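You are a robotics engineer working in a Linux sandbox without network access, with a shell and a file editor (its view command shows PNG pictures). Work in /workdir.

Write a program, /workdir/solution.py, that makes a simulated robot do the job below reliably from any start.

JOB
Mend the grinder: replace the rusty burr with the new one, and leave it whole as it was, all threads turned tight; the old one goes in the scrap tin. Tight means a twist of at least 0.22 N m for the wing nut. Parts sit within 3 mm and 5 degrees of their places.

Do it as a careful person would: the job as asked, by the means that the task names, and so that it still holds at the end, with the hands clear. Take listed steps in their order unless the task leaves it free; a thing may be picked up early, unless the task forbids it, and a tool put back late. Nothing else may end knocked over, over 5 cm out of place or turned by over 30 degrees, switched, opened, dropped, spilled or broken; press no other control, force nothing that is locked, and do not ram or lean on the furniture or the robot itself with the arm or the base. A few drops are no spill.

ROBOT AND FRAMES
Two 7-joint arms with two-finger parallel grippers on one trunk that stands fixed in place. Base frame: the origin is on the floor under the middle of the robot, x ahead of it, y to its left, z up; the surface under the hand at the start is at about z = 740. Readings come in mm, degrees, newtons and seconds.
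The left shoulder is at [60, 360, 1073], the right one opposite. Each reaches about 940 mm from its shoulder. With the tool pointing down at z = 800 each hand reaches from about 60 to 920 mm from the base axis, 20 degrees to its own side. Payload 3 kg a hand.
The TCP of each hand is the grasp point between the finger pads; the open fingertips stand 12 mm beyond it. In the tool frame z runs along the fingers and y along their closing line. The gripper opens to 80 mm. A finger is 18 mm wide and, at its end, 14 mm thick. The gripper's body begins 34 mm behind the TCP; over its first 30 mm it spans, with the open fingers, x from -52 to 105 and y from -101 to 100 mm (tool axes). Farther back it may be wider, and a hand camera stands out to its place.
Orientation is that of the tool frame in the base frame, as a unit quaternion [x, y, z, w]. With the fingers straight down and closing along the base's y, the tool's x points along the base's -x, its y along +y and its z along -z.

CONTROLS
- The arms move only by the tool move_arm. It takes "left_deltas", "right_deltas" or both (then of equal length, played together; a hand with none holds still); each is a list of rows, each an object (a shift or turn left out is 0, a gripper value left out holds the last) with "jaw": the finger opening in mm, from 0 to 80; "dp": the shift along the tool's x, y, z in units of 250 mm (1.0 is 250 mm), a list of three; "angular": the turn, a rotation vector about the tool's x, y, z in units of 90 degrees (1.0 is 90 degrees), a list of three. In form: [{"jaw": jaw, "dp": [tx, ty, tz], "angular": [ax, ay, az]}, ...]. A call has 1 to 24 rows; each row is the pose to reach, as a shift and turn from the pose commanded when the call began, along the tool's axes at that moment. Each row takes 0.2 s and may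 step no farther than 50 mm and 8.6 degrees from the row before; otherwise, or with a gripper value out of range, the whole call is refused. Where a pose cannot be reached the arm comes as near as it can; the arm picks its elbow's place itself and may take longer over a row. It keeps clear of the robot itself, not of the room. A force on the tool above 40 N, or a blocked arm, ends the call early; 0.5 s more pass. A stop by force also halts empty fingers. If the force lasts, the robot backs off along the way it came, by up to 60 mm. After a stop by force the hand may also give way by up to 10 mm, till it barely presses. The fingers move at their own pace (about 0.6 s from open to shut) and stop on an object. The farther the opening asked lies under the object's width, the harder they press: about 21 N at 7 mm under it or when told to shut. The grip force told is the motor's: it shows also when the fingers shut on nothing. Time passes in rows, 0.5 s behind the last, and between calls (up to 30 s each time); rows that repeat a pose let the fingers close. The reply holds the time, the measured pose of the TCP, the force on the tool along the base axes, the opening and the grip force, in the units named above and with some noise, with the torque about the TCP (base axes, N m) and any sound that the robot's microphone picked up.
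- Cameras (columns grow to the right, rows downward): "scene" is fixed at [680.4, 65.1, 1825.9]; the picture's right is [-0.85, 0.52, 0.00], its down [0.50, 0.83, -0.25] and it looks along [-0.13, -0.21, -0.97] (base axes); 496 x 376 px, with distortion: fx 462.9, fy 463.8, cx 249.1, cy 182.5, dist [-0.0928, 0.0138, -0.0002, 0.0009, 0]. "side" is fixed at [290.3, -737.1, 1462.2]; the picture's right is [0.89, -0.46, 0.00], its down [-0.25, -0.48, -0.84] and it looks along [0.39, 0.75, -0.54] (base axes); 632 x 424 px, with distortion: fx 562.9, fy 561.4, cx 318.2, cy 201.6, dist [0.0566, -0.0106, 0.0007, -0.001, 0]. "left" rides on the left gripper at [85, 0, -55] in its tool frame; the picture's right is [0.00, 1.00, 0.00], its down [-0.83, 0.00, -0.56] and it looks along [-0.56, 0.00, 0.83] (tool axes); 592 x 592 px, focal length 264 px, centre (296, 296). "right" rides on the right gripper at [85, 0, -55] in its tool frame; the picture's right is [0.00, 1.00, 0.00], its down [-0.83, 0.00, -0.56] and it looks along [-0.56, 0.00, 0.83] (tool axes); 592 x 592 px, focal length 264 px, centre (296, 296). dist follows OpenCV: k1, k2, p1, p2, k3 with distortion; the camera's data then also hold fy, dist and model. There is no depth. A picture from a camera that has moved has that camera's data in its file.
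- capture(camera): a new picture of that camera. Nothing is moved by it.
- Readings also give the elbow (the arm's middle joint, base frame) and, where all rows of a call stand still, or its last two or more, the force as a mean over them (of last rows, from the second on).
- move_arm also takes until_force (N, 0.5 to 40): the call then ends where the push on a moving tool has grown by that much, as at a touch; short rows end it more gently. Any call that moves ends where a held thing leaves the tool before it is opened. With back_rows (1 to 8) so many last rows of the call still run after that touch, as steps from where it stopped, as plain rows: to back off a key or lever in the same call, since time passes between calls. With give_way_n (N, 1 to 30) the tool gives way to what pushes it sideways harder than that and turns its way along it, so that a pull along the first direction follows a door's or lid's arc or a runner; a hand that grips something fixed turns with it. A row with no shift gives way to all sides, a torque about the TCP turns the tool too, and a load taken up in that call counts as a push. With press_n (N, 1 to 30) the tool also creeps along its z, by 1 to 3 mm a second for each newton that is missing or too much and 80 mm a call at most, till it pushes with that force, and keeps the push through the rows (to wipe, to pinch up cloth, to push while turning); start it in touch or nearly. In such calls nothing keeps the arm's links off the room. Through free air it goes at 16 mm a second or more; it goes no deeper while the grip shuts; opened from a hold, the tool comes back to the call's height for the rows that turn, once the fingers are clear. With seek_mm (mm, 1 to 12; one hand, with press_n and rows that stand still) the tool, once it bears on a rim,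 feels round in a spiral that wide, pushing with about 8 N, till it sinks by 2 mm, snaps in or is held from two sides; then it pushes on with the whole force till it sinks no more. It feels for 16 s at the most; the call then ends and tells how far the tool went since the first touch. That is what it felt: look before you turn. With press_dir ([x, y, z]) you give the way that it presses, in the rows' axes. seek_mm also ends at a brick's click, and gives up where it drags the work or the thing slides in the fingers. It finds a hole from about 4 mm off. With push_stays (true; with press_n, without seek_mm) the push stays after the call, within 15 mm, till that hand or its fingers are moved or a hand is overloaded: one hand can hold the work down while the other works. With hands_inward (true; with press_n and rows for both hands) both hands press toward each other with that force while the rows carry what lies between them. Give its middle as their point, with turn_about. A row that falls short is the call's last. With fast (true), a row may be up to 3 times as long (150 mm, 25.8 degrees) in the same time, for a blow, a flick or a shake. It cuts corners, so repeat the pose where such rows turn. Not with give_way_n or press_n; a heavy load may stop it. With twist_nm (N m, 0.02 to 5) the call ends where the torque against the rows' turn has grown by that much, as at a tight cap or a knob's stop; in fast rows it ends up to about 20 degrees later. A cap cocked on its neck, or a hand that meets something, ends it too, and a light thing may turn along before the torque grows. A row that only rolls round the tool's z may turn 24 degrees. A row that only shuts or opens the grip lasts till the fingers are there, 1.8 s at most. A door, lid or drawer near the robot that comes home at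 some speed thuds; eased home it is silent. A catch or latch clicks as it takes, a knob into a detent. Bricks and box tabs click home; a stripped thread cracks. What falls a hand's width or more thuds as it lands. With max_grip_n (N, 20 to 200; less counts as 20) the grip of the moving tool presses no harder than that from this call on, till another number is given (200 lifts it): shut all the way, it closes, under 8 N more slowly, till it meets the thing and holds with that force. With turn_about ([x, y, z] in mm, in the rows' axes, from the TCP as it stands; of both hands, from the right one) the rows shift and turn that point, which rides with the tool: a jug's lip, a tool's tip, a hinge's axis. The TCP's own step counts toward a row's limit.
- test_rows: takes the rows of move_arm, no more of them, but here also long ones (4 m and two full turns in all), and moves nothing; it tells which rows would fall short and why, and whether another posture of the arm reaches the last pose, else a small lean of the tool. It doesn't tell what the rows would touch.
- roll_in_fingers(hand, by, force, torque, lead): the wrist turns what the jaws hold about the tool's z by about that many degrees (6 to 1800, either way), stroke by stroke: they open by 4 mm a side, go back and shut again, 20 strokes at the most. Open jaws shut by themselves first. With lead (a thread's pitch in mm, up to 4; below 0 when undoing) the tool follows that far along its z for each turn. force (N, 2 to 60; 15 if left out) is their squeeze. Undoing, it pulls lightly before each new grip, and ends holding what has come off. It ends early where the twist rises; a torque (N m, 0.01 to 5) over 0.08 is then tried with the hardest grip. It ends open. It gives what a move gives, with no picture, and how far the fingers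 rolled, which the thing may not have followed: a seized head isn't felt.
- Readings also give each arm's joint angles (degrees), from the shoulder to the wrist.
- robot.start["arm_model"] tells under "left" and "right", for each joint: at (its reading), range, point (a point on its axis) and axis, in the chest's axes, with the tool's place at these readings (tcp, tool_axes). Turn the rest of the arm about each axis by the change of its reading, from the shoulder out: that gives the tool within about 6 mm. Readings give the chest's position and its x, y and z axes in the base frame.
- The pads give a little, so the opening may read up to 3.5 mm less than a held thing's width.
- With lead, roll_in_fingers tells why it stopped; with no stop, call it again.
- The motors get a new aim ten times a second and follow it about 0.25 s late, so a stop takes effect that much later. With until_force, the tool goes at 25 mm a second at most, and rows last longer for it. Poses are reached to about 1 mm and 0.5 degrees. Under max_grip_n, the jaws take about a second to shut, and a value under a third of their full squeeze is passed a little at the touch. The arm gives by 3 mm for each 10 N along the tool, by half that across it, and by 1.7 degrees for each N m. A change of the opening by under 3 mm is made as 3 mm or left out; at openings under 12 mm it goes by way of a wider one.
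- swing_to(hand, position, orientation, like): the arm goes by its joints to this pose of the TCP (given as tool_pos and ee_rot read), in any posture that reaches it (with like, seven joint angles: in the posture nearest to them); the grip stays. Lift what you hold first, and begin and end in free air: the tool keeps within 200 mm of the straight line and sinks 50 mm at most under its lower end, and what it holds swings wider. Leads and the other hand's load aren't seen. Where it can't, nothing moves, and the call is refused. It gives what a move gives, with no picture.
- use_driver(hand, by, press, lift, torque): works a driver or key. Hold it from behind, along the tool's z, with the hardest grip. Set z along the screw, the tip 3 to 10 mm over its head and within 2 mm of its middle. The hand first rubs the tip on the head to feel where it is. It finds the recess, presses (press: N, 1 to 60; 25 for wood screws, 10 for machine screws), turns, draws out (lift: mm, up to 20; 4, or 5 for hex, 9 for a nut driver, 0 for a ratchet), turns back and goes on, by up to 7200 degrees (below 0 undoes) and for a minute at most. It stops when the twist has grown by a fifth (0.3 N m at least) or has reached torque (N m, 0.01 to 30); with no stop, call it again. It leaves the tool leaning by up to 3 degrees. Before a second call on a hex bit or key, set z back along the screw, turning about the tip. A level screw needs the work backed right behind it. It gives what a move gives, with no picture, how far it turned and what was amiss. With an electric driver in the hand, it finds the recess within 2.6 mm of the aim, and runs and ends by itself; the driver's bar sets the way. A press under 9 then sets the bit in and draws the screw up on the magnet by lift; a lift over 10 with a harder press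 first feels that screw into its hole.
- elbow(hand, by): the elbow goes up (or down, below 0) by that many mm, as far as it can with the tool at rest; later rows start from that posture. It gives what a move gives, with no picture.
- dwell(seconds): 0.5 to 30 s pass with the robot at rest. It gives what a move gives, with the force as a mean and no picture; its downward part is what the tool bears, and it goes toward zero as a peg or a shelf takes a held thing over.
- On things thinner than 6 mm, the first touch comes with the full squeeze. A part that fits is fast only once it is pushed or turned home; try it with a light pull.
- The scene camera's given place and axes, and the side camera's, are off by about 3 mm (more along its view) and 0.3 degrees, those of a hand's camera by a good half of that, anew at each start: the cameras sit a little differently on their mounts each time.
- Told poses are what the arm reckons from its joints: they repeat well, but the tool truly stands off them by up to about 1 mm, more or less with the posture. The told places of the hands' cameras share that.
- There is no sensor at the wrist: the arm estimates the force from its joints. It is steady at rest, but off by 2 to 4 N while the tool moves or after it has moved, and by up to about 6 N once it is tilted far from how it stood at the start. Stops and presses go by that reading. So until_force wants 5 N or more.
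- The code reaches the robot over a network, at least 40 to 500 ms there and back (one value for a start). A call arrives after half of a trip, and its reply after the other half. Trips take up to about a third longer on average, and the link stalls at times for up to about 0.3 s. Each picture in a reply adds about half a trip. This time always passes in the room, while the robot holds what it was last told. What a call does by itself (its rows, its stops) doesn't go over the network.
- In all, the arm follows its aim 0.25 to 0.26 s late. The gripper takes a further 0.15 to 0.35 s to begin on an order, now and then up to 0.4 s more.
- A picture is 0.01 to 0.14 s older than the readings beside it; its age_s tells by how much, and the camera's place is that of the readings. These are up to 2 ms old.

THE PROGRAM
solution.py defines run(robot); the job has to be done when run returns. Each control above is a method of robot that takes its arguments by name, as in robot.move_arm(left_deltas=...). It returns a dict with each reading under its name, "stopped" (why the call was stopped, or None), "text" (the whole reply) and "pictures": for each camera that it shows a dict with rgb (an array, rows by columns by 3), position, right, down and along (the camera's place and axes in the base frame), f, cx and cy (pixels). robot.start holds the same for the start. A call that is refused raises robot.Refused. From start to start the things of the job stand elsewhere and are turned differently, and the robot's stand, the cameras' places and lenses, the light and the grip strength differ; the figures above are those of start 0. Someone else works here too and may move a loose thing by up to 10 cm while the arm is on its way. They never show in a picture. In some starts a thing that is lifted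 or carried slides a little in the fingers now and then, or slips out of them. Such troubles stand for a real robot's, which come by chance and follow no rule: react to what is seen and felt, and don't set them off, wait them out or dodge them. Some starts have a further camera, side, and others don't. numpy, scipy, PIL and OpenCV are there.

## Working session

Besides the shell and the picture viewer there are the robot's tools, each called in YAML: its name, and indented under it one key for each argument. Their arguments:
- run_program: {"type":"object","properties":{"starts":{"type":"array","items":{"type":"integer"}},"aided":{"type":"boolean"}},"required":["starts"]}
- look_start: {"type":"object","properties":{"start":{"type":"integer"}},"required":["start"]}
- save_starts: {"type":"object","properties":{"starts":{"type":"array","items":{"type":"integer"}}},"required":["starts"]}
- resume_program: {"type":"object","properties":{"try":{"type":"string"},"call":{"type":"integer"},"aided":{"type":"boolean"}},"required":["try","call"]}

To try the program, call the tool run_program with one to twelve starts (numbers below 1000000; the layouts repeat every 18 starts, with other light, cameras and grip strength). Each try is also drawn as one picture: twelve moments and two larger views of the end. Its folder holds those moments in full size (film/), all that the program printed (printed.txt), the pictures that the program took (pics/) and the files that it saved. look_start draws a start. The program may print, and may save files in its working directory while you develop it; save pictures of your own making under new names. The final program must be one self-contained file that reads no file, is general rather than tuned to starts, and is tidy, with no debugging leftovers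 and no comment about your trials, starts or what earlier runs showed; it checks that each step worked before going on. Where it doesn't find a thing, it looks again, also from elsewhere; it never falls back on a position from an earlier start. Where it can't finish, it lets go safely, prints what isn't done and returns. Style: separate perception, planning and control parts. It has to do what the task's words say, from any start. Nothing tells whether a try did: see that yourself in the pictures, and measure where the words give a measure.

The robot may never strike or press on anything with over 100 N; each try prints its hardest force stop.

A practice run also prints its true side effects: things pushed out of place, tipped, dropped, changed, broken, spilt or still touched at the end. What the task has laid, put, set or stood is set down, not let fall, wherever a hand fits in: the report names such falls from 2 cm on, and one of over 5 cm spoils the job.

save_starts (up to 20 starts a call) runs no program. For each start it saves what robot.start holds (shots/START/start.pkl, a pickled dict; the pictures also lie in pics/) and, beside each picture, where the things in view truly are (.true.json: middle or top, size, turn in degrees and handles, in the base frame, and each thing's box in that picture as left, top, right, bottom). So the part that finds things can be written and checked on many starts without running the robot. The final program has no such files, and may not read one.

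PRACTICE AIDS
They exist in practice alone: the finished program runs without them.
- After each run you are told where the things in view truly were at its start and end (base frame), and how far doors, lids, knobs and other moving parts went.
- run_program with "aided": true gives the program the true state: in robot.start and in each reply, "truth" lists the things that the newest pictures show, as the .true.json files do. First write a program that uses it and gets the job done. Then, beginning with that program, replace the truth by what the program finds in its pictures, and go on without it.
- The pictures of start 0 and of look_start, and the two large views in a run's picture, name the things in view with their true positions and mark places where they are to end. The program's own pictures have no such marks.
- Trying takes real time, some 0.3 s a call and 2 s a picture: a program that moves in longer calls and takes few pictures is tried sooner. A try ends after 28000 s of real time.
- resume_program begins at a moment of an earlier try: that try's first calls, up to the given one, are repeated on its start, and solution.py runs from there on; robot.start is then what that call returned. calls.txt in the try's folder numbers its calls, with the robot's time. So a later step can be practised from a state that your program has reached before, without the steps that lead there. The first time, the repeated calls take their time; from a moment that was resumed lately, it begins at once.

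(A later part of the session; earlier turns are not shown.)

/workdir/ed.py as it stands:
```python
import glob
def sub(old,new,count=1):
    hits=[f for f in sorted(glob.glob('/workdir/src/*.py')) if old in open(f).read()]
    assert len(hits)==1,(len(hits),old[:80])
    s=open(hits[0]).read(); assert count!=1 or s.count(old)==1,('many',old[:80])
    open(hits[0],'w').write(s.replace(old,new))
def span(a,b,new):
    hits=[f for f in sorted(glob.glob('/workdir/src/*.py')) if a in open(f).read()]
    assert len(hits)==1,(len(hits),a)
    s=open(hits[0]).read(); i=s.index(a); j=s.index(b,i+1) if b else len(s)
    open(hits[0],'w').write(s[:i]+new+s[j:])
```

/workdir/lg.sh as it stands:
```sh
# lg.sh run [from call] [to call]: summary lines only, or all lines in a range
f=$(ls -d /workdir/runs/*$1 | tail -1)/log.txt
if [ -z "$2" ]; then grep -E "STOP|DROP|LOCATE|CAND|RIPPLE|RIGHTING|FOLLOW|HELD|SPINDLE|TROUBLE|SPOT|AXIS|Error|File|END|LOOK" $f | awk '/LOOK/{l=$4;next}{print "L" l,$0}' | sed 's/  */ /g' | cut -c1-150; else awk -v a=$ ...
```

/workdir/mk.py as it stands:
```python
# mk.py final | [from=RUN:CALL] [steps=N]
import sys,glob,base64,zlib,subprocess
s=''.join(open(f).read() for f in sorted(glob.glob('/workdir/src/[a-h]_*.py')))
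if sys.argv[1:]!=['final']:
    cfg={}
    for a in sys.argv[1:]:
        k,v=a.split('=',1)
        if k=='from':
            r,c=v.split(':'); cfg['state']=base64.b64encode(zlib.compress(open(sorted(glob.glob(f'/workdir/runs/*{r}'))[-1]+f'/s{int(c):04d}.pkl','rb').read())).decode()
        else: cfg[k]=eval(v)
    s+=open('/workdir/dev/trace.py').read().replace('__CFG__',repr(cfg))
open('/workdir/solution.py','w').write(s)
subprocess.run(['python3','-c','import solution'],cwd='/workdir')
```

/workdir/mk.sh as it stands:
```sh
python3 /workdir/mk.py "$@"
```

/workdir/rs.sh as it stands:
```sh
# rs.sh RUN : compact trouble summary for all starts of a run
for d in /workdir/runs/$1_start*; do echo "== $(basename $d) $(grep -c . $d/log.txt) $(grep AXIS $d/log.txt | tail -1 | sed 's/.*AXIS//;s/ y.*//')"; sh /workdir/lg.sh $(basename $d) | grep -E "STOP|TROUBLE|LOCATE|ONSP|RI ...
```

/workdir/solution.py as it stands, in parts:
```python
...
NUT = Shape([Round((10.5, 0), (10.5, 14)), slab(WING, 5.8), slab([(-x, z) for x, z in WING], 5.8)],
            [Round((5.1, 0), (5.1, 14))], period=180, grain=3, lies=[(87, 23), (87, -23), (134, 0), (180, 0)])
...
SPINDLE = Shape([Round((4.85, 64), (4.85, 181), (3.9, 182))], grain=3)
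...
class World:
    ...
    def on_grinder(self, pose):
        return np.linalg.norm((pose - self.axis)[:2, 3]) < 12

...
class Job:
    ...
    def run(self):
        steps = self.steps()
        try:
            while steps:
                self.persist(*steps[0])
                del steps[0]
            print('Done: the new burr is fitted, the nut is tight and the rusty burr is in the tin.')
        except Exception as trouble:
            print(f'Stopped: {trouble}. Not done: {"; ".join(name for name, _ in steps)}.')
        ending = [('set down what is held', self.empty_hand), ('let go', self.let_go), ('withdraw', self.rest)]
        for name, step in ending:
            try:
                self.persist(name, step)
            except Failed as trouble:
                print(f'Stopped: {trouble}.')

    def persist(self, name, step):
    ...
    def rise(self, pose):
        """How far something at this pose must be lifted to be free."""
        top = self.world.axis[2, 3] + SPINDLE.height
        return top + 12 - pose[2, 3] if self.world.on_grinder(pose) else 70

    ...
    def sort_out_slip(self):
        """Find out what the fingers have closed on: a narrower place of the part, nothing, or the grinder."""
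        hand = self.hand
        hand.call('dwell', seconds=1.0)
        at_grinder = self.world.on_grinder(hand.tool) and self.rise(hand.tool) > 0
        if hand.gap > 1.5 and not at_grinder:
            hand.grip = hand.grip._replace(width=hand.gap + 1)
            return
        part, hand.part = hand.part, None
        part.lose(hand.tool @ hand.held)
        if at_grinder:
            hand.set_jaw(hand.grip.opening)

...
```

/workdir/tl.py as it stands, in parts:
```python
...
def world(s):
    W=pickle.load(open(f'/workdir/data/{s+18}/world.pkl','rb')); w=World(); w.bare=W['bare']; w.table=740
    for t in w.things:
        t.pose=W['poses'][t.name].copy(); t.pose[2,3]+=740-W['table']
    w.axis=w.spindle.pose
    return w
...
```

View /workdir/runs/033_start66/film.png

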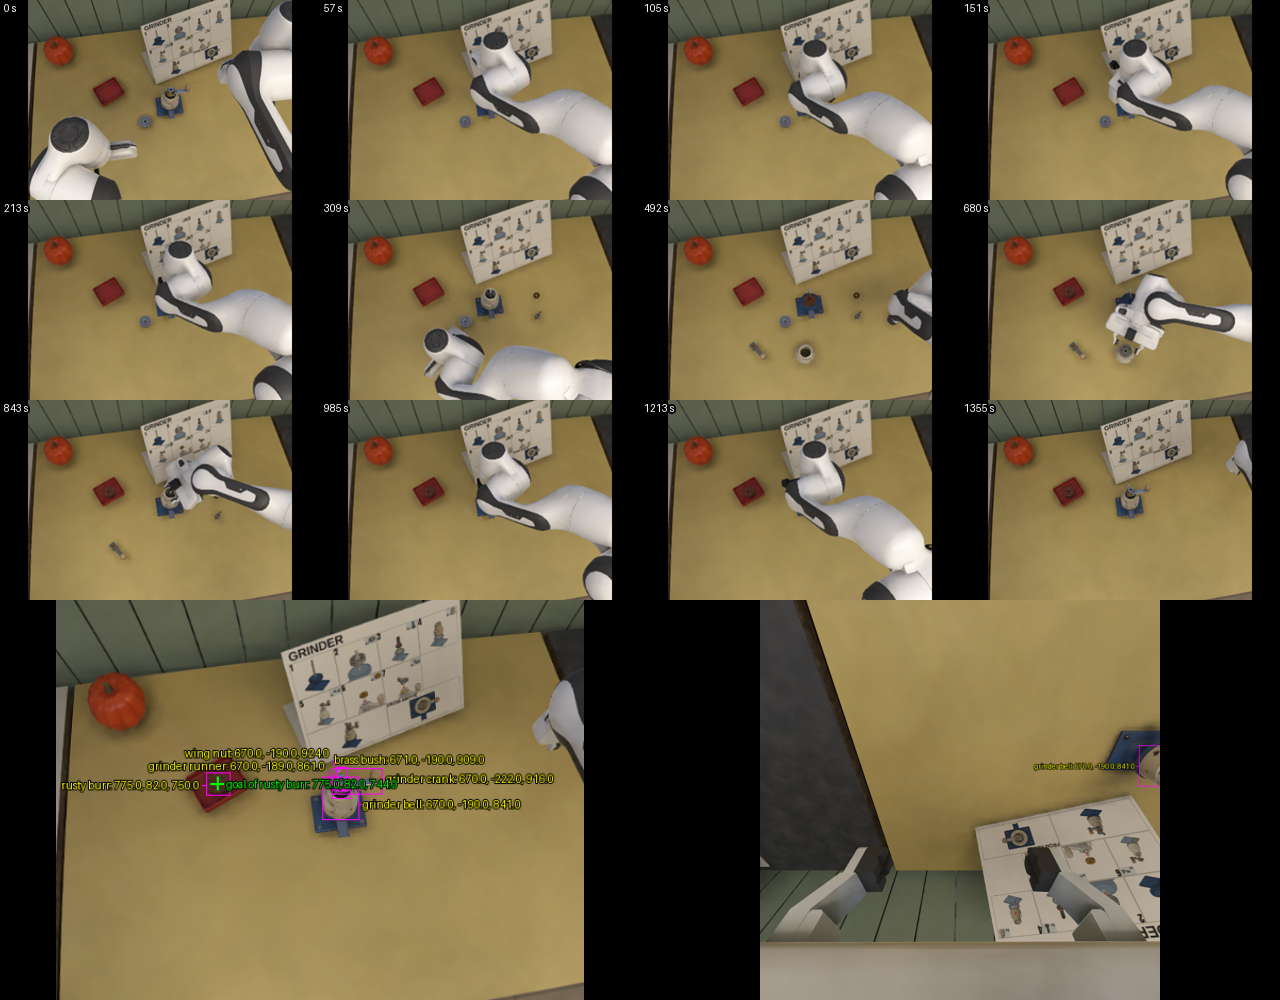

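```bash
cd /workdir && sh lg.sh 033_start57 376 386; echo; sh lg.sh 033_start67 431 443
```

```text
c376 959s approach.look_from.travel r [ 818.5 -389.1 824.6] y-128 l15 e [0.6 0.2 0.2] gap 42.0 F [ 1. -0.7 -1.5] Tz -0.03 J20,73,-43,48,30,78,119 
c377 959s LOOK 61
c377 959s FOLLOW crank True 0.69 [ 847.3 -460.9 754.7] y141.2 t83.7 err [-1. -1.4 -0.3] tyaw 141 ttilt 85
c378 962s fetch.take.approach r [ 815.3 -392.1 780.5] y-128 l20 e [-0.3 -0.1 -0.2] gap 42.0 F [-1. 0.7 0. ] Tz 0.06 J21,95,-83,32,68,91,118 
c379 962s LOOK 62
c379 962s FOLLOW crank True 0.63 [ 847.3 -460.3 755.6] y140.1 t84.3 err [-0.2 -0.5 0.6] tyaw 141 ttilt 85
c381 966s fit.fetch.take r [ 815.4 -391.7 779.5] y-128 l20 e [-1.5 -1. 11.6] gap 42.0 F [ 0.5 -0.7 -0.1] Tz -0.16 J21,95,-83,32,68,91,119 
c381 966s TROUBLE the hand was held up on its way
c381 966s STEP fit the crank
c381 966s RIGHTING crank ('right', 24, 'l15', array([-34., 68., 8.]))
c383 971s approach.look_from.travel r [ 813.2 -391.5 977.3] y-129 l20 e [ -2.2 0.2 -105.8] gap 42.0 F [ 1.6 -0.3 0. ] Tz -0.2 J17,79,-82,25,60,105,117 
c386 994s approach.look_from.travel r [ 818.1 -391. 825.5] y-129 l15 e [ 1.2 -0.3 0.6] gap 42.0 F [0.1 1.1 0.5] Tz 0.01 J21,74,-46,49,33,78,119 {'until_force': 15} 

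c431 952s screw_on.start_nut.nut_is_free r [770. -39.9 942.8] y66 l9 e [-1.3 -1.7 0.1] gap 45.2 F [26. 10.8 -3.2] Tz 0.22 J24,68,6,29,-12,90,-39 
c432 954s screw_on.start_nut.release r [769.7 -40.1 943.1] y66 l9 e [-1.6 -1.9 0.5] gap 58.2 F [ 1.3 -1. 0.3] Tz 0.19 J24,68,6,28,-12,91,-39 
c434 958s screw_on.start_nut.release r [765. -41.8 962.1] y66 l10 e [ -6.3 -3.6 -15.5] gap 58.2 F [ 0.2 -1.3 0.9] Tz 0.08 J26,67,1,27,-7,93,-40 {'until_force': 15} 
c435 958s LOOK 70
c435 958s FOLLOW wing nut True 0.76 [770.4 -39.4 920.7] y-25.0 t0.0 err [ 0.4 0.6 -0.4] tyaw 155 ttilt 0
c437 962s screw_on.tighten_nut.travel r [763.1 -43.1 977.7] y66 l10 e [-8.2 -4.9 -0.3] gap 58.2 F [ 0.3 -1.6 1. ] Tz 0.17 J26,65,-1,28,-5,94,-40 
c437 962s TROUBLE the hand was held up on its way
c437 962s STEP screw the wing nut tight
c438 963s screw_on.tighten_nut.travel r [763.1 -43.1 977.7] y66 l10 e [0.8 0.4 0. ] gap 58.2 F [ 0.4 -1.6 1.1] Tz 0.18 J26,65,-1,28,-5,94,-40 {'until_force': 15} 
c439 968s screw_on.tighten_nut.travel r [771.5 -39.7 968.1] y155 l0 e [2. 0.5 0.9] gap 32.2 F [ 0.3 -0.8 0.6] Tz 0.18 J16,53,15,54,-13,75,-126 {'until_force': 15} 
c440 969s screw_on.tighten_nut r [769.9 -40. 966.8] y155 l0 e [2.4 0.8 0.5] gap 32.2 F [ 0.6 -0.5 1.2] Tz 0.0 J16,53,15,55,-13,74,-126 
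c441 971s screw_on.tighten_nut r [770. -39.8 936.8] y155 l0 e [2.5 1. 0.5] gap 32.2 F [0.7 0.9 1. ] Tz 0.18 J16,54,15,57,-13,71,-126 {'until_force': 8} 
c442 976s screw_on.tighten_nut r [770.1 -40.1 936.8] y71 l0 e [2.6 0.7 0.5] gap 32.3 F [-0.5 0.1 -0.2] Tz -0.04 J23,53,3,58,-2,70,-46 {'twist_nm': 0.4} 
c443 985s screw_on.tighten_nut r [770. -40.1 936.5] y-13 l0 e [2.5 0.7 0.2] gap 32.3 F [ 0.1 -0.8 0.8] Tz 0.12 J30,53,-9,57,8,70,34 {'twist_nm': 0.4} 
```

run_program:
  starts: [69,70,71,72,73,74,75,76,77,78,79,80]
  aided: true

```text
start 69: the program ran to its end; ended at 1258 s after 546 calls; force stops 0; side effects: none; picture: runs/034_start69/film.png
truly, at the start (base frame, mm): burr middle [651.0, -131.0, 746.0], turned 151.0 degrees; grinder runner middle [720.0, 10.0, 861.0], turned -90.0 degrees; grinder bell middle [720.0, 10.0, 841.0], turned -90.0 degrees; grinder crank middle [720.0, -23.0, 916.0], turned -90.0 degrees; brass bush middle [720.0, 10.0, 909.0], turned -90.0 degrees; wing nut middle [720.0, 10.0, 924.0], turned -90.0 degrees; scrap tin top [645.0, 279.0, 744.0], turned -102.0 degrees; scrap tin middle [645.0, 279.0, 752.0], turned -102.0 degrees
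truly, at the end (base frame, mm): burr middle [720.0, 10.0, 811.0], turned 88.0 degrees; grinder runner middle [720.0, 10.0, 861.0], turned -91.0 degrees; grinder bell middle [721.0, 10.0, 841.0], turned -86.0 degrees; grinder crank middle [720.0, -23.0, 916.0], turned -91.0 degrees; brass bush middle [721.0, 11.0, 909.0], turned -90.0 degrees; wing nut middle [720.0, 10.0, 924.0], turned 31.0 degrees; rusty burr middle [646.0, 280.0, 750.0], turned 3.0 degrees; scrap tin top [645.0, 279.0, 744.0], turned -102.0 degrees
Done: the new burr is fitted, the nut is tight and the rusty burr is in the tin.

start 70: the program ran to its end; ended at 1635 s after 692 calls; force stops 0; side effects: none; picture: runs/034_start70/film.png
truly, at the start (base frame, mm): burr middle [515.0, -106.0, 746.0], turned 60.0 degrees; grinder runner middle [670.0, -240.0, 861.0], turned -90.0 degrees; grinder bell middle [670.0, -240.0, 841.0], turned -90.0 degrees; grinder crank middle [670.0, -273.0, 916.0], turned -90.0 degrees; brass bush middle [670.0, -240.0, 909.0], turned -90.0 degrees; wing nut middle [670.0, -240.0, 924.0], turned -90.0 degrees; scrap tin top [642.0, -86.0, 744.0], turned 80.0 degrees; scrap tin middle [642.0, -86.0, 752.0], turned 80.0 degrees
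truly, at the end (base frame, mm): burr middle [670.0, -239.0, 811.0], turned 14.0 degrees; grinder runner middle [671.0, -239.0, 861.0], turned -91.0 degrees; grinder bell middle [670.0, -240.0, 841.0], turned -85.0 degrees; grinder crank middle [670.0, -272.0, 916.0], turned -91.0 degrees; brass bush middle [671.0, -239.0, 909.0], turned -90.0 degrees; wing nut middle [670.0, -240.0, 924.0], turned -171.0 degrees; rusty burr middle [645.0, -85.0, 750.0], turned -54.0 degrees; scrap tin top [644.0, -87.0, 744.0], turned 80.0 degrees; folded teal t-shirt middle [522.0, 655.0, 771.0], turned -89.0 degrees
take off the bush: the bush slipped
take off the crank: the crank slipped
fit the new burr: the new burr is not where it was
screw the wing nut tight: the wing nut slipped
screw the wing nut tight: the wing nut had to be pushed into the open
screw the wing nut tight: the wing nut slipped
screw the wing nut tight: the wing nut is not where it was
Done: the new burr is fitted, the nut is tight and the rusty burr is in the tin.

start 71: the program ran to its end; ended at 1326 s after 551 calls; force stops 0; side effects: none; picture: runs/034_start71/film.png
truly, at the start (base frame, mm): burr middle [505.0, -163.0, 746.0], turned -54.0 degrees; grinder runner middle [670.0, -190.0, 861.0], turned -90.0 degrees; grinder bell middle [670.0, -190.0, 841.0], turned -90.0 degrees; grinder crank middle [670.0, -223.0, 916.0], turned -90.0 degrees; brass bush middle [670.0, -190.0, 909.0], turned -90.0 degrees; wing nut middle [670.0, -190.0, 924.0], turned -90.0 degrees; scrap tin top [681.0, 18.0, 744.0], turned -179.0 degrees
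truly, at the end (base frame, mm): burr middle [670.0, -189.0, 811.0], turned -30.0 degrees; grinder runner middle [671.0, -189.0, 861.0], turned -89.0 degrees; grinder bell middle [670.0, -190.0, 841.0], turned -90.0 degrees; grinder crank middle [671.0, -222.0, 916.0], turned -90.0 degrees; brass bush middle [671.0, -190.0, 909.0], turned -73.0 degrees; wing nut middle [670.0, -190.0, 924.0], turned 19.0 degrees; rusty burr middle [681.0, 20.0, 750.0], turned -160.0 degrees; scrap tin top [681.0, 19.0, 744.0], turned -179.0 degrees; folded teal t-shirt middle [522.0, 705.0, 771.0], turned -89.0 degrees; folded teal t-shirt middle [525.0, 709.0, 750.0], turned -91.0 degrees
put the rusty burr in the tin: the scrap tin is not where it was
put the rusty burr in the tin: the rusty burr slipped
fit the bell: the bell slipped
fit the bush: the bush slipped
Done: the new burr is fitted, the nut is tight and the rusty burr is in the tin.

start 72: the program ran to its end; ended at 1171 s after 502 calls; force stops 0; side effects: none; picture: runs/034_start72/film.png
truly, at the start (base frame, mm): burr middle [617.0, -82.0, 746.0], turned 121.0 degrees; grinder runner middle [670.0, -190.0, 861.0], turned -90.0 degrees; grinder bell middle [670.0, -190.0, 841.0], turned -90.0 degrees; grinder crank middle [670.0, -223.0, 916.0], turned -90.0 degrees; brass bush middle [670.0, -190.0, 909.0], turned -90.0 degrees; wing nut middle [670.0, -190.0, 924.0], turned -90.0 degrees; scrap tin top [597.0, 129.0, 744.0], turned -57.0 degrees; scrap tin middle [597.0, 129.0, 752.0], turned -57.0 degrees
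truly, at the end (base frame, mm): burr middle [669.0, -190.0, 811.0], turned 76.0 degrees; grinder runner middle [670.0, -189.0, 861.0], turned -90.0 degrees; grinder bell middle [671.0, -190.0, 841.0], turned -94.0 degrees; grinder crank middle [670.0, -222.0, 916.0], turned -90.0 degrees; brass bush middle [671.0, -189.0, 909.0], turned -91.0 degrees; wing nut middle [670.0, -190.0, 924.0], turned 19.0 degrees; rusty burr middle [598.0, 131.0, 750.0], turned -12.0 degrees; scrap tin top [597.0, 129.0, 744.0], turned -57.0 degrees
Done: the new burr is fitted, the nut is tight and the rusty burr is in the tin.

start 73: the program ran to its end; ended at 1320 s after 535 calls; force stops 0; side effects: none; picture: runs/034_start73/film.png
truly, at the start (base frame, mm): burr middle [673.0, -58.0, 746.0], turned -116.0 degrees; grinder runner middle [720.0, -190.0, 861.0], turned -90.0 degrees; grinder bell middle [720.0, -190.0, 841.0], turned -90.0 degrees; grinder crank middle [720.0, -223.0, 916.0], turned -90.0 degrees; brass bush middle [720.0, -190.0, 909.0], turned -90.0 degrees; wing nut middle [720.0, -190.0, 924.0], turned -90.0 degrees; scrap tin top [660.0, 108.0, 744.0], turned -93.0 degrees; scrap tin middle [660.0, 108.0, 752.0], turned -93.0 degrees
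truly, at the end (base frame, mm): burr middle [720.0, -190.0, 811.0], turned -166.0 degrees; grinder runner middle [720.0, -189.0, 861.0], turned -90.0 degrees; grinder bell middle [721.0, -190.0, 841.0], turned -85.0 degrees; grinder crank middle [720.0, -222.0, 916.0], turned -90.0 degrees; brass bush middle [721.0, -190.0, 909.0], turned -138.0 degrees; wing nut middle [720.0, -190.0, 924.0], turned 12.0 degrees; rusty burr middle [659.0, 111.0, 750.0], turned -58.0 degrees; scrap tin top [660.0, 108.0, 744.0], turned -93.0 degrees; folded teal t-shirt middle [572.0, 705.0, 771.0], turned -89.0 degrees; folded teal t-shirt middle [575.0, 709.0, 750.0], turned -91.0 degrees
take off the crank: the crank slipped
fit the runner: the runner slipped
fit the bush: the bush slipped
Done: the new burr is fitted, the nut is tight and the rusty burr is in the tin.

start 74: the program ran to its end; ended at 1317 s after 552 calls; force stops 0; side effects: none; picture: runs/034_start74/film.png
truly, at the start (base frame, mm): burr middle [587.0, -51.0, 746.0], turned 151.0 degrees; grinder runner middle [670.0, -140.0, 861.0], turned -90.0 degrees; grinder bell middle [670.0, -140.0, 841.0], turned -90.0 degrees; grinder crank middle [670.0, -173.0, 916.0], turned -90.0 degrees; brass bush middle [670.0, -140.0, 909.0], turned -90.0 degrees; wing nut middle [670.0, -140.0, 924.0], turned -90.0 degrees; scrap tin top [721.0, 159.0, 744.0], turned -110.0 degrees
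truly, at the end (base frame, mm): burr middle [670.0, -139.0, 811.0], turned 91.0 degrees; grinder runner middle [671.0, -139.0, 861.0], turned -91.0 degrees; grinder bell middle [670.0, -139.0, 841.0], turned -99.0 degrees; grinder crank middle [670.0, -172.0, 916.0], turned -92.0 degrees; brass bush middle [671.0, -139.0, 909.0], turned -92.0 degrees; wing nut middle [670.0, -140.0, 924.0], turned 89.0 degrees; rusty burr middle [722.0, 160.0, 750.0], turned -6.0 degrees; scrap tin top [721.0, 159.0, 744.0], turned -110.0 degrees; folded teal t-shirt middle [522.0, 755.0, 771.0], turned -89.0 degrees
Done: the new burr is fitted, the nut is tight and the rusty burr is in the tin.

start 75: the program ran to its end; ended at 1243 s after 512 calls; force stops 0; side effects: none; picture: runs/034_start75/film.png
truly, at the start (base frame, mm): burr middle [660.0, -1.0, 746.0], turned 137.0 degrees; grinder runner middle [670.0, -140.0, 861.0], turned -90.0 degrees; grinder bell middle [670.0, -140.0, 841.0], turned -90.0 degrees; grinder crank middle [670.0, -173.0, 916.0], turned -90.0 degrees; brass bush middle [670.0, -140.0, 909.0], turned -90.0 degrees; wing nut middle [670.0, -140.0, 924.0], turned -90.0 degrees; scrap tin top [669.0, 149.0, 744.0], turned -56.0 degrees; scrap tin middle [669.0, 149.0, 752.0], turned -56.0 degrees
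truly, at the end (base frame, mm): burr middle [670.0, -139.0, 811.0], turned 135.0 degrees; grinder runner middle [670.0, -140.0, 861.0], turned -91.0 degrees; grinder bell middle [671.0, -140.0, 841.0], turned -71.0 degrees; grinder crank middle [669.0, -173.0, 916.0], turned -91.0 degrees; brass bush middle [671.0, -139.0, 909.0], turned -97.0 degrees; wing nut middle [670.0, -140.0, 924.0], turned 24.0 degrees; rusty burr middle [670.0, 149.0, 750.0], turned -101.0 degrees; scrap tin top [669.0, 149.0, 744.0], turned -56.0 degrees; folded teal t-shirt middle [522.0, 755.0, 771.0], turned -89.0 degrees; folded teal t-shirt middle [525.0, 760.0, 750.0], turned -91.0 degrees
Done: the new burr is fitted, the nut is tight and the rusty burr is in the tin.

start 76: the program ran to its end; ended at 1423 s after 529 calls; force stops 0; side effects: none; picture: runs/034_start76/film.png
truly, at the start (base frame, mm): burr middle [696.0, -278.0, 746.0], turned 20.0 degrees; grinder runner middle [720.0, -90.0, 861.0], turned -90.0 degrees; grinder bell middle [720.0, -90.0, 841.0], turned -90.0 degrees; grinder crank middle [720.0, -123.0, 916.0], turned -90.0 degrees; brass bush middle [720.0, -90.0, 909.0], turned -90.0 degrees; wing nut middle [720.0, -90.0, 924.0], turned -90.0 degrees; scrap tin top [600.0, 115.0, 744.0], turned 24.0 degrees; scrap tin middle [600.0, 115.0, 752.0], turned 24.0 degrees
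truly, at the end (base frame, mm): burr middle [720.0, -89.0, 811.0], turned 4.0 degrees; grinder runner middle [721.0, -89.0, 861.0], turned -90.0 degrees; grinder bell middle [721.0, -91.0, 841.0], turned -92.0 degrees; grinder crank middle [721.0, -122.0, 916.0], turned -90.0 degrees; brass bush middle [721.0, -90.0, 909.0], turned -91.0 degrees; wing nut middle [720.0, -90.0, 924.0], turned 88.0 degrees; rusty burr middle [600.0, 116.0, 750.0], turned -21.0 degrees; scrap tin top [600.0, 115.0, 744.0], turned 24.0 degrees; folded teal t-shirt middle [572.0, 805.0, 771.0], turned -89.0 degrees; folded teal t-shirt middle [575.0, 809.0, 750.0], turned -91.0 degrees
Done: the new burr is fitted, the nut is tight and the rusty burr is in the tin.

start 77: the program ran to its end; ended at 1350 s after 536 calls; force stops 0; side effects: none; picture: runs/034_start77/film.png
truly, at the start (base frame, mm): burr middle [787.0, -151.0, 746.0], turned 124.0 degrees; grinder runner middle [670.0, -140.0, 861.0], turned -90.0 degrees; grinder bell middle [670.0, -140.0, 841.0], turned -90.0 degrees; grinder crank middle [670.0, -173.0, 916.0], turned -90.0 degrees; brass bush middle [670.0, -140.0, 909.0], turned -90.0 degrees; wing nut middle [670.0, -140.0, 924.0], turned -90.0 degrees; scrap tin top [746.0, 172.0, 744.0], turned -128.0 degrees
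truly, at the end (base frame, mm): burr middle [669.0, -140.0, 811.0], turned 89.0 degrees; grinder runner middle [670.0, -140.0, 861.0], turned -90.0 degrees; grinder bell middle [670.0, -139.0, 841.0], turned -89.0 degrees; grinder crank middle [669.0, -173.0, 916.0], turned -91.0 degrees; brass bush middle [671.0, -139.0, 909.0], turned -91.0 degrees; wing nut middle [670.0, -140.0, 924.0], turned 19.0 degrees; rusty burr middle [746.0, 172.0, 750.0], turned -68.0 degrees; scrap tin top [746.0, 172.0, 744.0], turned -128.0 degrees; folded teal t-shirt middle [522.0, 755.0, 771.0], turned -89.0 degrees; folded teal t-shirt middle [525.0, 760.0, 750.0], turned -91.0 degrees
Done: the new burr is fitted, the nut is tight and the rusty burr is in the tin.

start 78: the program ran to its end; ended at 1398 s after 578 calls; force stops 0; side effects: none; picture: runs/034_start78/film.png
truly, at the start (base frame, mm): burr middle [532.0, -215.0, 746.0], turned 25.0 degrees; grinder runner middle [670.0, -190.0, 861.0], turned -90.0 degrees; grinder bell middle [670.0, -190.0, 841.0], turned -90.0 degrees; grinder crank middle [670.0, -223.0, 916.0], turned -90.0 degrees; brass bush middle [670.0, -190.0, 909.0], turned -90.0 degrees; wing nut middle [670.0, -190.0, 924.0], turned -90.0 degrees; scrap tin top [776.0, 107.0, 744.0], turned -89.0 degrees; scrap tin middle [776.0, 107.0, 752.0], turned -89.0 degrees
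truly, at the end (base frame, mm): burr middle [671.0, -190.0, 811.0], turned 40.0 degrees; grinder runner middle [670.0, -189.0, 861.0], turned -89.0 degrees; grinder bell middle [670.0, -190.0, 841.0], turned -85.0 degrees; grinder crank middle [670.0, -222.0, 916.0], turned -90.0 degrees; brass bush middle [671.0, -189.0, 909.0], turned -91.0 degrees; wing nut middle [670.0, -190.0, 924.0], turned -97.0 degrees; rusty burr middle [776.0, 108.0, 750.0], turned -60.0 degrees; scrap tin top [776.0, 107.0, 744.0], turned -89.0 degrees; folded teal t-shirt middle [522.0, 705.0, 771.0], turned -89.0 degrees; folded teal t-shirt middle [525.0, 710.0, 750.0], turned -91.0 degrees
take off the wing nut: the wing nut slipped
take off the wing nut: the wing nut slipped
take off the wing nut: the wing nut slipped
fit the runner: the runner slipped
Done: the new burr is fitted, the nut is tight and the rusty burr is in the tin.

start 79: the program ran to its end; ended at 1254 s after 501 calls; force stops 0; side effects: none; picture: runs/034_start79/film.png
truly, at the start (base frame, mm): burr middle [567.0, -90.0, 746.0], turned 137.0 degrees; grinder runner middle [720.0, -190.0, 861.0], turned -90.0 degrees; grinder bell middle [720.0, -190.0, 841.0], turned -90.0 degrees; grinder crank middle [720.0, -223.0, 916.0], turned -90.0 degrees; brass bush middle [720.0, -190.0, 909.0], turned -90.0 degrees; wing nut middle [720.0, -190.0, 924.0], turned -90.0 degrees; scrap tin top [677.0, 141.0, 744.0], turned -94.0 degrees; scrap tin middle [677.0, 141.0, 752.0], turned -94.0 degrees
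truly, at the end (base frame, mm): burr middle [720.0, -190.0, 811.0], turned 92.0 degrees; grinder runner middle [720.0, -189.0, 861.0], turned -90.0 degrees; grinder bell middle [720.0, -191.0, 841.0], turned -94.0 degrees; grinder crank middle [720.0, -222.0, 916.0], turned -90.0 degrees; brass bush middle [721.0, -190.0, 909.0], turned -91.0 degrees; wing nut middle [720.0, -190.0, 924.0], turned 9.0 degrees; rusty burr middle [678.0, 141.0, 750.0], turned -34.0 degrees; scrap tin top [677.0, 141.0, 744.0], turned -94.0 degrees; folded teal t-shirt middle [572.0, 705.0, 771.0], turned -89.0 degrees; folded teal t-shirt middle [575.0, 709.0, 750.0], turned -91.0 degrees
Done: the new burr is fitted, the nut is tight and the rusty burr is in the tin.

start 80: the program ran to its end; ended at 1423 s after 603 calls; force stops 0; side effects: none; picture: runs/034_start80/film.png
truly, at the start (base frame, mm): burr middle [625.0, -137.0, 746.0], turned 144.0 degrees; grinder runner middle [720.0, 10.0, 861.0], turned -90.0 degrees; grinder bell middle [720.0, 10.0, 841.0], turned -90.0 degrees; grinder crank middle [720.0, -23.0, 916.0], turned -90.0 degrees; brass bush middle [720.0, 10.0, 909.0], turned -90.0 degrees; wing nut middle [720.0, 10.0, 924.0], turned -90.0 degrees; scrap tin top [661.0, 217.0, 744.0], turned -109.0 degrees; scrap tin middle [661.0, 217.0, 752.0], turned -109.0 degrees
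truly, at the end (base frame, mm): burr middle [721.0, 11.0, 811.0], turned 130.0 degrees; grinder runner middle [721.0, 11.0, 861.0], turned -2.0 degrees; grinder bell middle [720.0, 10.0, 841.0], turned -87.0 degrees; grinder crank middle [719.0, -22.0, 916.0], turned -92.0 degrees; brass bush middle [721.0, 10.0, 909.0], turned -91.0 degrees; wing nut middle [720.0, 10.0, 924.0], turned -33.0 degrees; rusty burr middle [662.0, 218.0, 750.0], turned -4.0 degrees; scrap tin top [661.0, 217.0, 744.0], turned -109.0 degrees; folded teal t-shirt middle [572.0, 905.0, 771.0], turned -89.0 degrees
take off the runner: the runner slipped
fit the runner: the runner had shifted
Done: the new burr is fitted, the nut is tight and the rusty burr is in the tin.
withdraw: the hand was held up on its way
```

```bash
cd /workdir && sh rs.sh 034 130
```

```text
== 034_start69 589  [720.1   9.8 739.9]
125:-0.04 104:-0.18 20:0.1 -15:0.34 -17:0.5 -20:0.6 -23:0.72 
== 034_start70 799  [ 670.2 -239.6  740.8]
c87 220s STOP park.take [669.1, -239.0, 945.5] : SLIP; 
c87 220s TROUBLE the bush slipped
c95 237s ONSPINDLE bush True [ 670.1 -238.9 906.7] y-90.6 t3.5 err [ 0.2 -0.2 0.7] tyaw -89 ttilt 5
c131 312s STOP lay [530.0, 45.4, 958.5] : SLIP; 
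c131 312s TROUBLE the crank slipped
c138 332s LOCATE crank 0.54 [595. 34.] [625. 5.4 756.7] y173.4 t84.5 err [0.1 1.4 1.9] tyaw 174 ttilt 85
c138 332s RIGHTING crank ('right', 24, 'l25', array([-31., 68., 15.]))
c253 620s TROUBLE the new burr is not where it was
c260 632s RIPPLE 0.189
c260 632s LOCATE new burr 0.74 [ 465. -152.] [ 464.5 -152.7 741.2] y0.0 t0.0 err [0.5 0.3 1.7] tyaw 59 ttilt 0
c482 1062s STOP line_up.look_from.travel [602.7, -360.1, 987.7] : SLIP; 
c482 1062s TROUBLE the wing nut slipped
c489 1081s LOCATE wing nut 0.56 [ 584. -338.] [ 587.1 -344.6 758.5] y-141.8 t133.7 err [ 0.2 -0.4 1. ] tyaw -141 ttilt 133
c489 1081s RIGHTING wing nut None
c494 1103s TROUBLE the wing nut had to be pushed into the open
c501 1120s LOCATE wing nut 0.55 [ 530. -360.] [ 535.1 -364.7 758.4] y-126.1 t133.4 err [ 0.7 -0. 1. ] tyaw -125 ttilt 133
c501 1120s RIGHTING wing nut ('right', 45.6, 'l0', array([-12., 0., -4.]))
c511 1145s STOP start_nut.fetch.take [527.0, -358.2, 780.9] : SLIP; 
c511 1145s TROUBLE the wing nut slipped
c519 1164s LOCATE wing nut 0.54 [ 525. -357.] [ 531.6 -361.4 758.5] y-128.0 t133.6 err [0.4 0.5 0.9] tyaw -127 ttilt 133
c519 1164s RIGHTING wing nut ('right', 45.6, 'l0', array([-12., -0., -4.]))
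c536 1207s RIGHTING wing nut ('right', 45.6, 'l30', array([-12., -0., 11.]))
c539 1214s TROUBLE the wing nut is not where it was
c548 1239s LOCATE wing nut 0.55 [ 572. -436.] [ 582.4 -439.5 751.9] y-104.6 t90.5 err [0.8 0.2 0.8] tyaw -104 ttilt 90
c548 1239s RIGHTING wing nut ('right', 45.6, 'l30', array([-11., 0., 13.]))
-29:-0.01 -32:-0.12 -35:-0.13 -37:-0.08 -41:0.18 -43:0.7 -45:0.89 
== 034_start71 660  [ 669.9 -190.2  740.9]
c185 464s TROUBLE the scrap tin is not where it was
c191 478s STOP close_views.look_from.travel [671.2, -15.3, 870.7] : SLIP; 
c191 478s TROUBLE the rusty burr slipped
c198 489s LOCATE scrap tin 0.31 [684. 17.] [681.2 18.8 740.7] y1.0 t0.1 
c206 514s LOCATE rusty burr 0.25 [745. 4.] [740.9 22.3 765.5] y91.3 t89.1 err [78.4 8.4 15.6] tyaw -103 ttilt 0
c212 531s LOCATE rusty burr 0.66 [670. 12.] [669.1 13.5 744.2] y-2.0 t0.4 err [ 0. -0.5 0.7] tyaw -103 ttilt 0
c320 750s STOP fit.fetch.take [510.3, 159.3, 861.1] : SLIP; 
c320 750s TROUBLE the bell slipped
c328 770s LOCATE bell 0.75 [519. 166.] [519.5 165.4 740.4] y2.8 t0.0 err [ 0.6 -0.6 0.4] tyaw -70 ttilt 0
c407 939s STOP line_up.look_from.travel [673.9, -423.9, 979.3] : SLIP; 
c407 939s TROUBLE the bush slipped
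c414 950s LOCATE bush 0.62 [ 683. -502.] [ 682.6 -500.8 740.8] y-0.0 t0.0 err [-0.4 0.2 0.8] tyaw -161 ttilt 180
-68:0.01 112:0.05 91:0.08 7:0.12 -27:0.21 -29:0.65 -32:0.78 
== 034_start72 578  [ 670.  -190.   740.3]
112:0.05 91:-0.12 7:0.05 -26:0.23 -28:0.57 -31:0.67 -34:0.72 
== 034_start73 635  [ 720.1 -190.6  740.6]
c109 281s STOP lay [567.6, -135.0, 958.1] : SLIP; 
c109 281s TROUBLE the crank slipped
c116 304s LOCATE crank 0.58 [ 520. -173.] [ 491. -204.1 757. ] y10.0 t85.8 err [ 0.1 -0.4 1.5] tyaw 9 ttilt 85
c116 304s RIGHTING crank ('right', 24, 'l25', array([-31., -68., 14.]))
c280 694s STOP line_up.look_from.travel [628.5, -490.9, 1035.4] : SLIP; 
c280 694s TROUBLE the runner slipped
c287 712s LOCATE runner 0.67 [ 620. -512.] [ 619.9 -512.3 739.9] y37.5 t0.0 err [-0.1 -0.3 -0.1] tyaw -144 ttilt 0
c347 836s RIGHTING crank ('right', 24, 'l5', array([ 30., -61., 33.]))
c388 926s STOP line_up.look_from.travel [734.1, -357.1, 978.5] : SLIP; 
c388 926s TROUBLE the bush slipped
c395 937s LOCATE bush 0.70 [ 734. -377.] [ 732.6 -377.7 740.5] y0.0 t0.0 err [-0.4 -0.7 0.5] tyaw -136 ttilt 0
-26:0.11 -29:-0.04 -32:-0.03 -35:-0.06 -38:-0.04 -40:0.66 -42:1.0 
== 034_start74 609  [ 670.1 -139.7  740.5]
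51:-0.19 48:-0.16 45:-0.14 42:-0.08 39:0.07 37:0.55 35:1.11 
== 034_start75 594  [ 670.4 -139.8  741. ]
116:-0.17 95:-0.03 11:-0.15 -20:0.19 -23:0.46 -26:0.65 -28:0.87 
== 034_start76 591  [720.2 -90.2 740.3]
-61:-0.06 119:-0.01 98:-0.04 45:0.23 42:0.25 39:0.61 37:0.82 
== 034_start77 608  [ 670.1 -139.9  739.9]
95:0.03 11:0.15 -25:0.15 -26:0.9 -29:0.06 -31:0.85 -34:0.92 
== 034_start78 664  [ 670.3 -189.8  740.4]
c66 178s STOP lay [670.5, -190.3, 987.7] : SLIP; 
c66 178s TROUBLE the wing nut slipped
c75 200s ONSPINDLE wing nut True [ 670.2 -189.8 921.7] y-54.7 t0.2 err [ 0.2 0.3 -0.4] tyaw -55 ttilt 0
c83 220s STOP park.take.unscrew [670.0, -189.6, 943.5] : SLIP; 
c83 220s TROUBLE the wing nut slipped
c85 223s STOP lay [670.1, -189.1, 987.2] : SLIP; 
c85 223s TROUBLE the wing nut slipped
c93 241s ONSPINDLE wing nut True [ 670.3 -189.9 921.9] y-67.1 t0.3 err [ 0.3 0. -0.2] tyaw -67 ttilt 0
c315 732s STOP fit.fetch.take [510.5, -581.2, 861.5] : SLIP; 
c315 732s TROUBLE the runner slipped
c322 748s LOCATE runner 0.75 [ 508. -580.] [ 509.8 -580.3 739.2] y14.0 t0.1 err [ 0.9 -0.2 -0.8] tyaw -165 ttilt 0
-68:-0.02 112:-0.04 91:0.04 36:0.37 34:0.35 31:0.65 28:0.75 
== 034_start79 573  [ 719.7 -189.9  740. ]
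-30:0.06 -32:0.69 -36:0.11 -38:0.93 -42:0.31 -44:0.84 -46:1.23 
== 034_start80 638  [719.5  10.2 740.7]
c163 386s STOP lay [631.0, 79.6, 1036.1] : SLIP; 
c163 386s TROUBLE the runner slipped
c170 404s LOCATE runner 0.54 [494. 130.] [455.9 151.4 767.7] y59.7 t101.6 err [-0.7 0.9 -0.1] tyaw -120 ttilt 102
c170 404s RIGHTING runner ('right', 24.6, 'l40', array([55., -0., 32.]))
c300 721s TROUBLE the runner had shifted
c602 1422s TROUBLE the hand was held up on its way
106:0.16 104:0.05 100:0.13 100:0.9 96:0.11 94:0.76 92:1.41 
```

```bash
cd /workdir && sh lg.sh 034_start78 56 104 | cut -c1-170; echo; sh lg.sh 034_start80 596 604
```

```text
c56 157s park.take.unscrew r [ 670.8 -190.1 943.2] y36 l0 e [ 0.2 -0.2 0.8] gap 58.1 F [-1.8 0.5 1.2] Tz 0.1 J-5,25,23,107,-12,51,-13 
c57 158s take.unscrew.shut r [ 670.4 -189.6 943.2] y37 l0 e [-0.2 0.3 0.8] gap 45.1 F [-4.8 2.2 1.6] Tz 0.13 J-5,25,23,107,-12,51,-14 
c58 161s park.take.unscrew r [ 669.9 -190. 943.8] y217 l0 e [-0.7 -0.1 0.6] gap 45.1 F [-2.9 2.8 1.7] Tz -0.02 J-32,35,54,106,-34,57,-180 
c59 162s take.unscrew.nut_is_free r [ 669.9 -190. 943.8] y217 l0 e [-0.7 -0.1 -2.4] gap 45.1 F [-1.2 4. -4.5] Tz -0.03 J-32,35,54,106,-34,57,-180 {'until_force': 20} 
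c60 164s take.unscrew.nut_is_free r [ 669.9 -190. 943.8] y217 l0 e [-0.7 -0.1 0.6] gap 45.1 F [-3. 2.9 1.7] Tz -0.03 J-32,35,54,106,-34,57,-180 
c61 167s park.take.unscrew r [ 670.9 -190.3 944. ] y37 l0 e [ 0.3 -0.4 0.8] gap 58.1 F [-1.6 0.9 -0.4] Tz 0.15 J-5,24,23,107,-12,51,-14 
c62 169s take.unscrew.shut r [ 670.4 -189.5 943.9] y37 l0 e [-0.2 0.4 0.7] gap 45.1 F [-3.6 1.9 0.3] Tz 0.16 J-5,24,23,107,-12,51,-14 
c63 171s park.take.unscrew r [ 670.4 -190. 944.1] y216 l0 e [-0.2 -0.1 0.2] gap 45.1 F [-0.7 1. 0.1] Tz 0.17 J-32,35,54,105,-34,57,-180 
c64 173s take.unscrew.nut_is_free r [ 670.3 -190.1 947.2] y216 l0 e [-0.3 -0.2 0.3] gap 45.1 F [ 0.2 1.3 -0.7] Tz 0.07 J-32,35,54,105,-34,58,-180 {'until_force': 20} 
c65 176s park.take r [ 670.4 -190.4 956.1] y216 l0 e [-0.2 -0.5 0.2] gap 45.1 F [-0.5 1. -1.4] Tz -0.05 J-32,34,55,105,-33,58,-180 {'until_force': 14} 
c66 178s STOP lay.look_from.travel [670.5, -190.3, 987.7] stopped in row 4 (right hand): the held thing left the tool; the commanded pose is now the measured one []
c66 178s TROUBLE the wing nut slipped
c67 180s STEP take off the wing nut
c70 192s grinder_views.look_from.travel r [ 670. -190. 1008.6] y-60 l0 e [-0.3 -0.2 0.2] gap 79.8 F [0. 0.4 1.5] Tz 0.03 J1,18,16,104,-6,58,79 
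c71 192s LOOK 8
c72 196s grinder_views.look_from.travel r [ 670.2 -189.8 1008.7] y30 l0 e [-0.1 0. 0.3] gap 79.8 F [-0.3 1.3 0.9] Tz 0.04 J-8,20,26,104,-10,59,-8 
c73 196s LOOK 9
c74 200s grinder_views.look_from.travel r [ 670.7 -189.9 1008.8] y120 l0 e [ 0.4 -0.1 0.4] gap 79.8 F [-1.1 0.7 1.5] Tz 0.06 J-20,23,40,103,-17,60,-94 
c75 200s LOOK 10
c75 200s ONSPINDLE wing nut True [ 670.2 -189.8 921.7] y-54.7 t0.2 err [ 0.2 0.3 -0.4] tyaw -55 ttilt 0
c76 208s approach.look_from.travel r [ 669.9 -189.3 973.9] y35 l0 e [-0.3 0.4 0.2] gap 57.7 F [ 0.3 1.3 -0.1] Tz 0.14 J-7,22,25,106,-12,55,-12 
c77 208s LOOK 11
c77 208s FOLLOW wing nut True 0.79 [ 670.4 -189.6 921.6] y-54.7 t0.0 err [ 0.4 0.4 -0.5] tyaw -55 ttilt 0
c78 210s park.take r [ 670.1 -189.1 959.8] y35 l0 e [-0.3 0.5 0.2] gap 57.7 F [0.3 0.5 0. ] Tz 0.12 J-7,23,25,106,-12,53,-12 
c79 211s park.take r [ 670.7 -189.9 960.1] y35 l0 e [-0. 0.2 0.6] gap 57.7 F [0.9 0.6 0.1] Tz 0.15 J-7,23,25,106,-12,53,-12 
c80 215s park.take r [ 671.1 -190.1 943.4] y35 l0 e [0.4 0. 0.4] gap 57.7 F [-0.5 1.3 0.5] Tz 0.1 J-7,25,24,107,-13,51,-11 {'until_force': 8} 
c81 216s park.take r [ 670.3 -189.5 943.5] y35 l0 e [-0.1 0.1 -0.1] gap 57.7 F [-0.7 1.6 0.4] Tz 0.09 J-7,25,24,107,-13,51,-11 
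c82 219s park.take.shut r [ 670.3 -189.5 943.5] y35 l0 e [-0.1 0.1 -0.1] gap 45.1 F [-0.4 1.5 0.3] Tz 0.08 J-7,25,24,107,-13,51,-11 
c83 220s STOP park.take.unscrew [670.0, -189.6, 943.5] stopped in row 4 (right hand): the held thing left the tool; the commanded pose is now the measured one []
c83 220s TROUBLE the wing nut slipped
c84 221s STEP take off the wing nut
c85 223s STOP lay.look_from.travel [670.1, -189.1, 987.2] stopped in row 4 (right hand): the held thing left the tool; the commanded pose is now the measured one []
c85 223s TROUBLE the wing nut slipped
c86 225s STEP take off the wing nut
c88 232s grinder_views.look_from.travel r [ 670.1 -189.8 1008.5] y-60 l0 e [-0.2 0. 0.1] gap 80.1 F [-0.1 0.8 0. ] Tz -0.15 J3,18,14,104,-5,58,79 
c89 232s LOOK 12
c90 236s grinder_views.look_from.travel r [ 670.1 -190.2 1008.5] y30 l0 e [-0.2 -0.4 0.1] gap 80.1 F [ 0. -0.9 0.5] Tz 0.14 J-8,20,27,104,-10,59,-8 
c91 236s LOOK 13
c92 241s grinder_views.look_from.travel r [ 670.4 -189.7 1008.8] y120 l0 e [0.1 0.1 0.4] gap 80.1 F [-0.4 1.2 0.3] Tz -0.04 J-20,23,40,103,-17,60,-94 
c93 241s LOOK 14
c93 241s ONSPINDLE wing nut True [ 670.3 -189.9 921.9] y-67.1 t0.3 err [ 0.3 0. -0.2] tyaw -67 ttilt 0
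c94 248s approach.look_from.travel r [ 670.7 -190.4 973.5] y23 l0 e [ 0.5 -0.4 -0.4] gap 58.1 F [-1.3 1.2 0.8] Tz 0.2 J-6,22,24,106,-10,54,-1 
c95 248s LOOK 15
c95 248s FOLLOW wing nut True 0.79 [ 670.6 -189.9 921.5] y-67.3 t0.0 err [ 0.6 0.1 -0.6] tyaw -67 ttilt 0
c96 250s park.take r [ 670.6 -190. 959.1] y23 l0 e [ 0. -0.1 -0.4] gap 58.1 F [-0.2 1.1 1.1] Tz 0.12 J-6,23,23,107,-11,52,-0 
c97 254s park.take r [ 670.2 -189.7 943.5] y23 l0 e [-0.4 0.2 -0.4] gap 58.1 F [-0.1 1.4 2.1] Tz 0.01 J-5,24,23,107,-12,51,0 {'until_force': 8} 
c98 256s park.take r [ 670.2 -189.7 943.6] y23 l0 e [-0.4 0.2 0.1] gap 58.1 F [0. 1.4 2.2] Tz 0.01 J-5,24,23,107,-12,51,0 
c99 258s park.take.shut r [ 670. -189.6 943.7] y23 l0 e [-0.6 0.3 0.2] gap 45.1 F [-2.9 2.2 2.2] Tz -0.07 J-5,24,23,107,-12,51,0 
c100 261s park.take.unscrew r [ 670.3 -189.8 943.9] y216 l0 e [-0.3 0.1 -0.4] gap 45.1 F [-0.7 1.4 0.6] Tz 0.19 J-33,36,56,105,-36,58,-179 
c101 262s take.unscrew.nut_is_free r [ 670.2 -190.1 947.1] y216 l0 e [-0.4 -0.2 -0.2] gap 45.1 F [-0.3 0. 0.1] Tz 0.11 J-33,36,56,105,-36,58,-179 {'until_force': 20} 
c102 265s park.take r [ 670.3 -189.6 956.5] y216 l0 e [-0.3 0.3 -0.2] gap 45.1 F [-0.8 0. 0.1] Tz 0.03 J-34,35,57,105,-35,59,-179 {'until_force': 14} 
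c103 267s lay.look_from.travel r [ 670.2 -190.2 987.2] y216 l0 e [-0.4 -0.3 -0.3] gap 45.1 F [0.5 1.2 0.8] Tz 0.1 J-35,33,59,104,-32,62,-181 

c596 1401s grinder_views.look_from.travel r [719.7 9.8 976.2] y-61 l0 e [ 0.2 -0.4 -0.5] gap 80.2 F [-1.3 2.7 -1.7] Tz 0.16 J34,44,-6,66,5,69,88 
c597 1405s grinder_views.look_from.travel r [719.9 10. 963.8] y29 l0 e [ 0.4 -0.2 0.1] gap 80.2 F [0.7 1.6 0.2] Tz 0.17 J24,45,8,67,-6,68,3 
c598 1405s LOOK 80
c599 1410s grinder_views.look_from.travel r [719.6 9.5 962.9] y119 l0 e [ 0.1 -0.7 -0.8] gap 80.2 F [-2. 0.1 -1.2] Tz 0.19 J15,47,22,67,-17,69,-82 
c600 1410s LOOK 81
c600 1410s FOLLOW bell True 0.77 [720.1 9.8 800.7] y96.1 t0.0 err [ 0.1 -0.2 0.7] tyaw -87 ttilt 0
c600 1410s FOLLOW crank True 0.64 [720.4 10.9 892.5] y-92.1 t0.0 err [0.2 0.2 1. ] tyaw -92 ttilt 1
c600 1410s FOLLOW bush True 0.62 [720.3 10.9 905.7] y90.1 t0.0 err [-0.7 0.9 0.7] tyaw -91 ttilt 0
c600 1410s FOLLOW wing nut True 0.68 [719.8 10.2 913.2] y-33.5 t0.0 err [-0.2 0.2 0.1] tyaw -33 ttilt 0
c600 1410s STEP set down what is held
c600 1410s STEP let go
c600 1410s STEP withdraw
c602 1422s rest.travel r [ 610.1 -592.6 1083.5] y-1 l0 e [-9.7 1.2 0.5] gap 80.2 F [ 0.3 2.2 -1.5] Tz 0.21 J-18,8,-5,107,1,65,-22 
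c602 1422s TROUBLE the hand was held up on its way
c602 1422s STEP withdraw
c603 1423s rest.travel r [ 619.5 -593.2 1082.2] y0 l0 e [-0.3 0.6 -0.8] gap 80.2 F [-0.6 2.5 0.7] Tz 0.21 J-18,10,-5,104,1,66,-24 {'until_force': 15} 
c603 1423s END cpu 128
```

```bash
cd /workdir && python3 - <<'E'
from ed import *
sub('''        at_grinder = self.world.on_grinder(hand.tool) and self.rise(hand.tool) > 0
''','''        top = self.world.axis[2, 3] + SPINDLE.height + NUT.height
        at_grinder = self.world.on_grinder(hand.tool) and hand.tool[2, 3] < top + 2
''')
sub('''            except Failed as trouble:
                print(f'Stopped: {trouble}.')
''','''            except Exception as trouble:
                print(f'Stopped: {trouble}.')
''')
E
rm -rf src_bak2; cp -r src src_bak2; sh mk.sh final && tail -8 solution.py && grep -c "" solution.py && grep -n -i -E "truth|pickle|open\(|_CFG|debug" solution.py; awk 'length>120' solution.py | wc -l
```

```text
        views = self.grinder_views()
        for part in (world.bell, world.crank, world.bush, world.nut):
            if not (world.follow(part, views) and world.seated(part)):
                raise Retry(f'the {part.name} is not seen in its place')


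def run(robot):
    Job(robot).run()
1868
0
```

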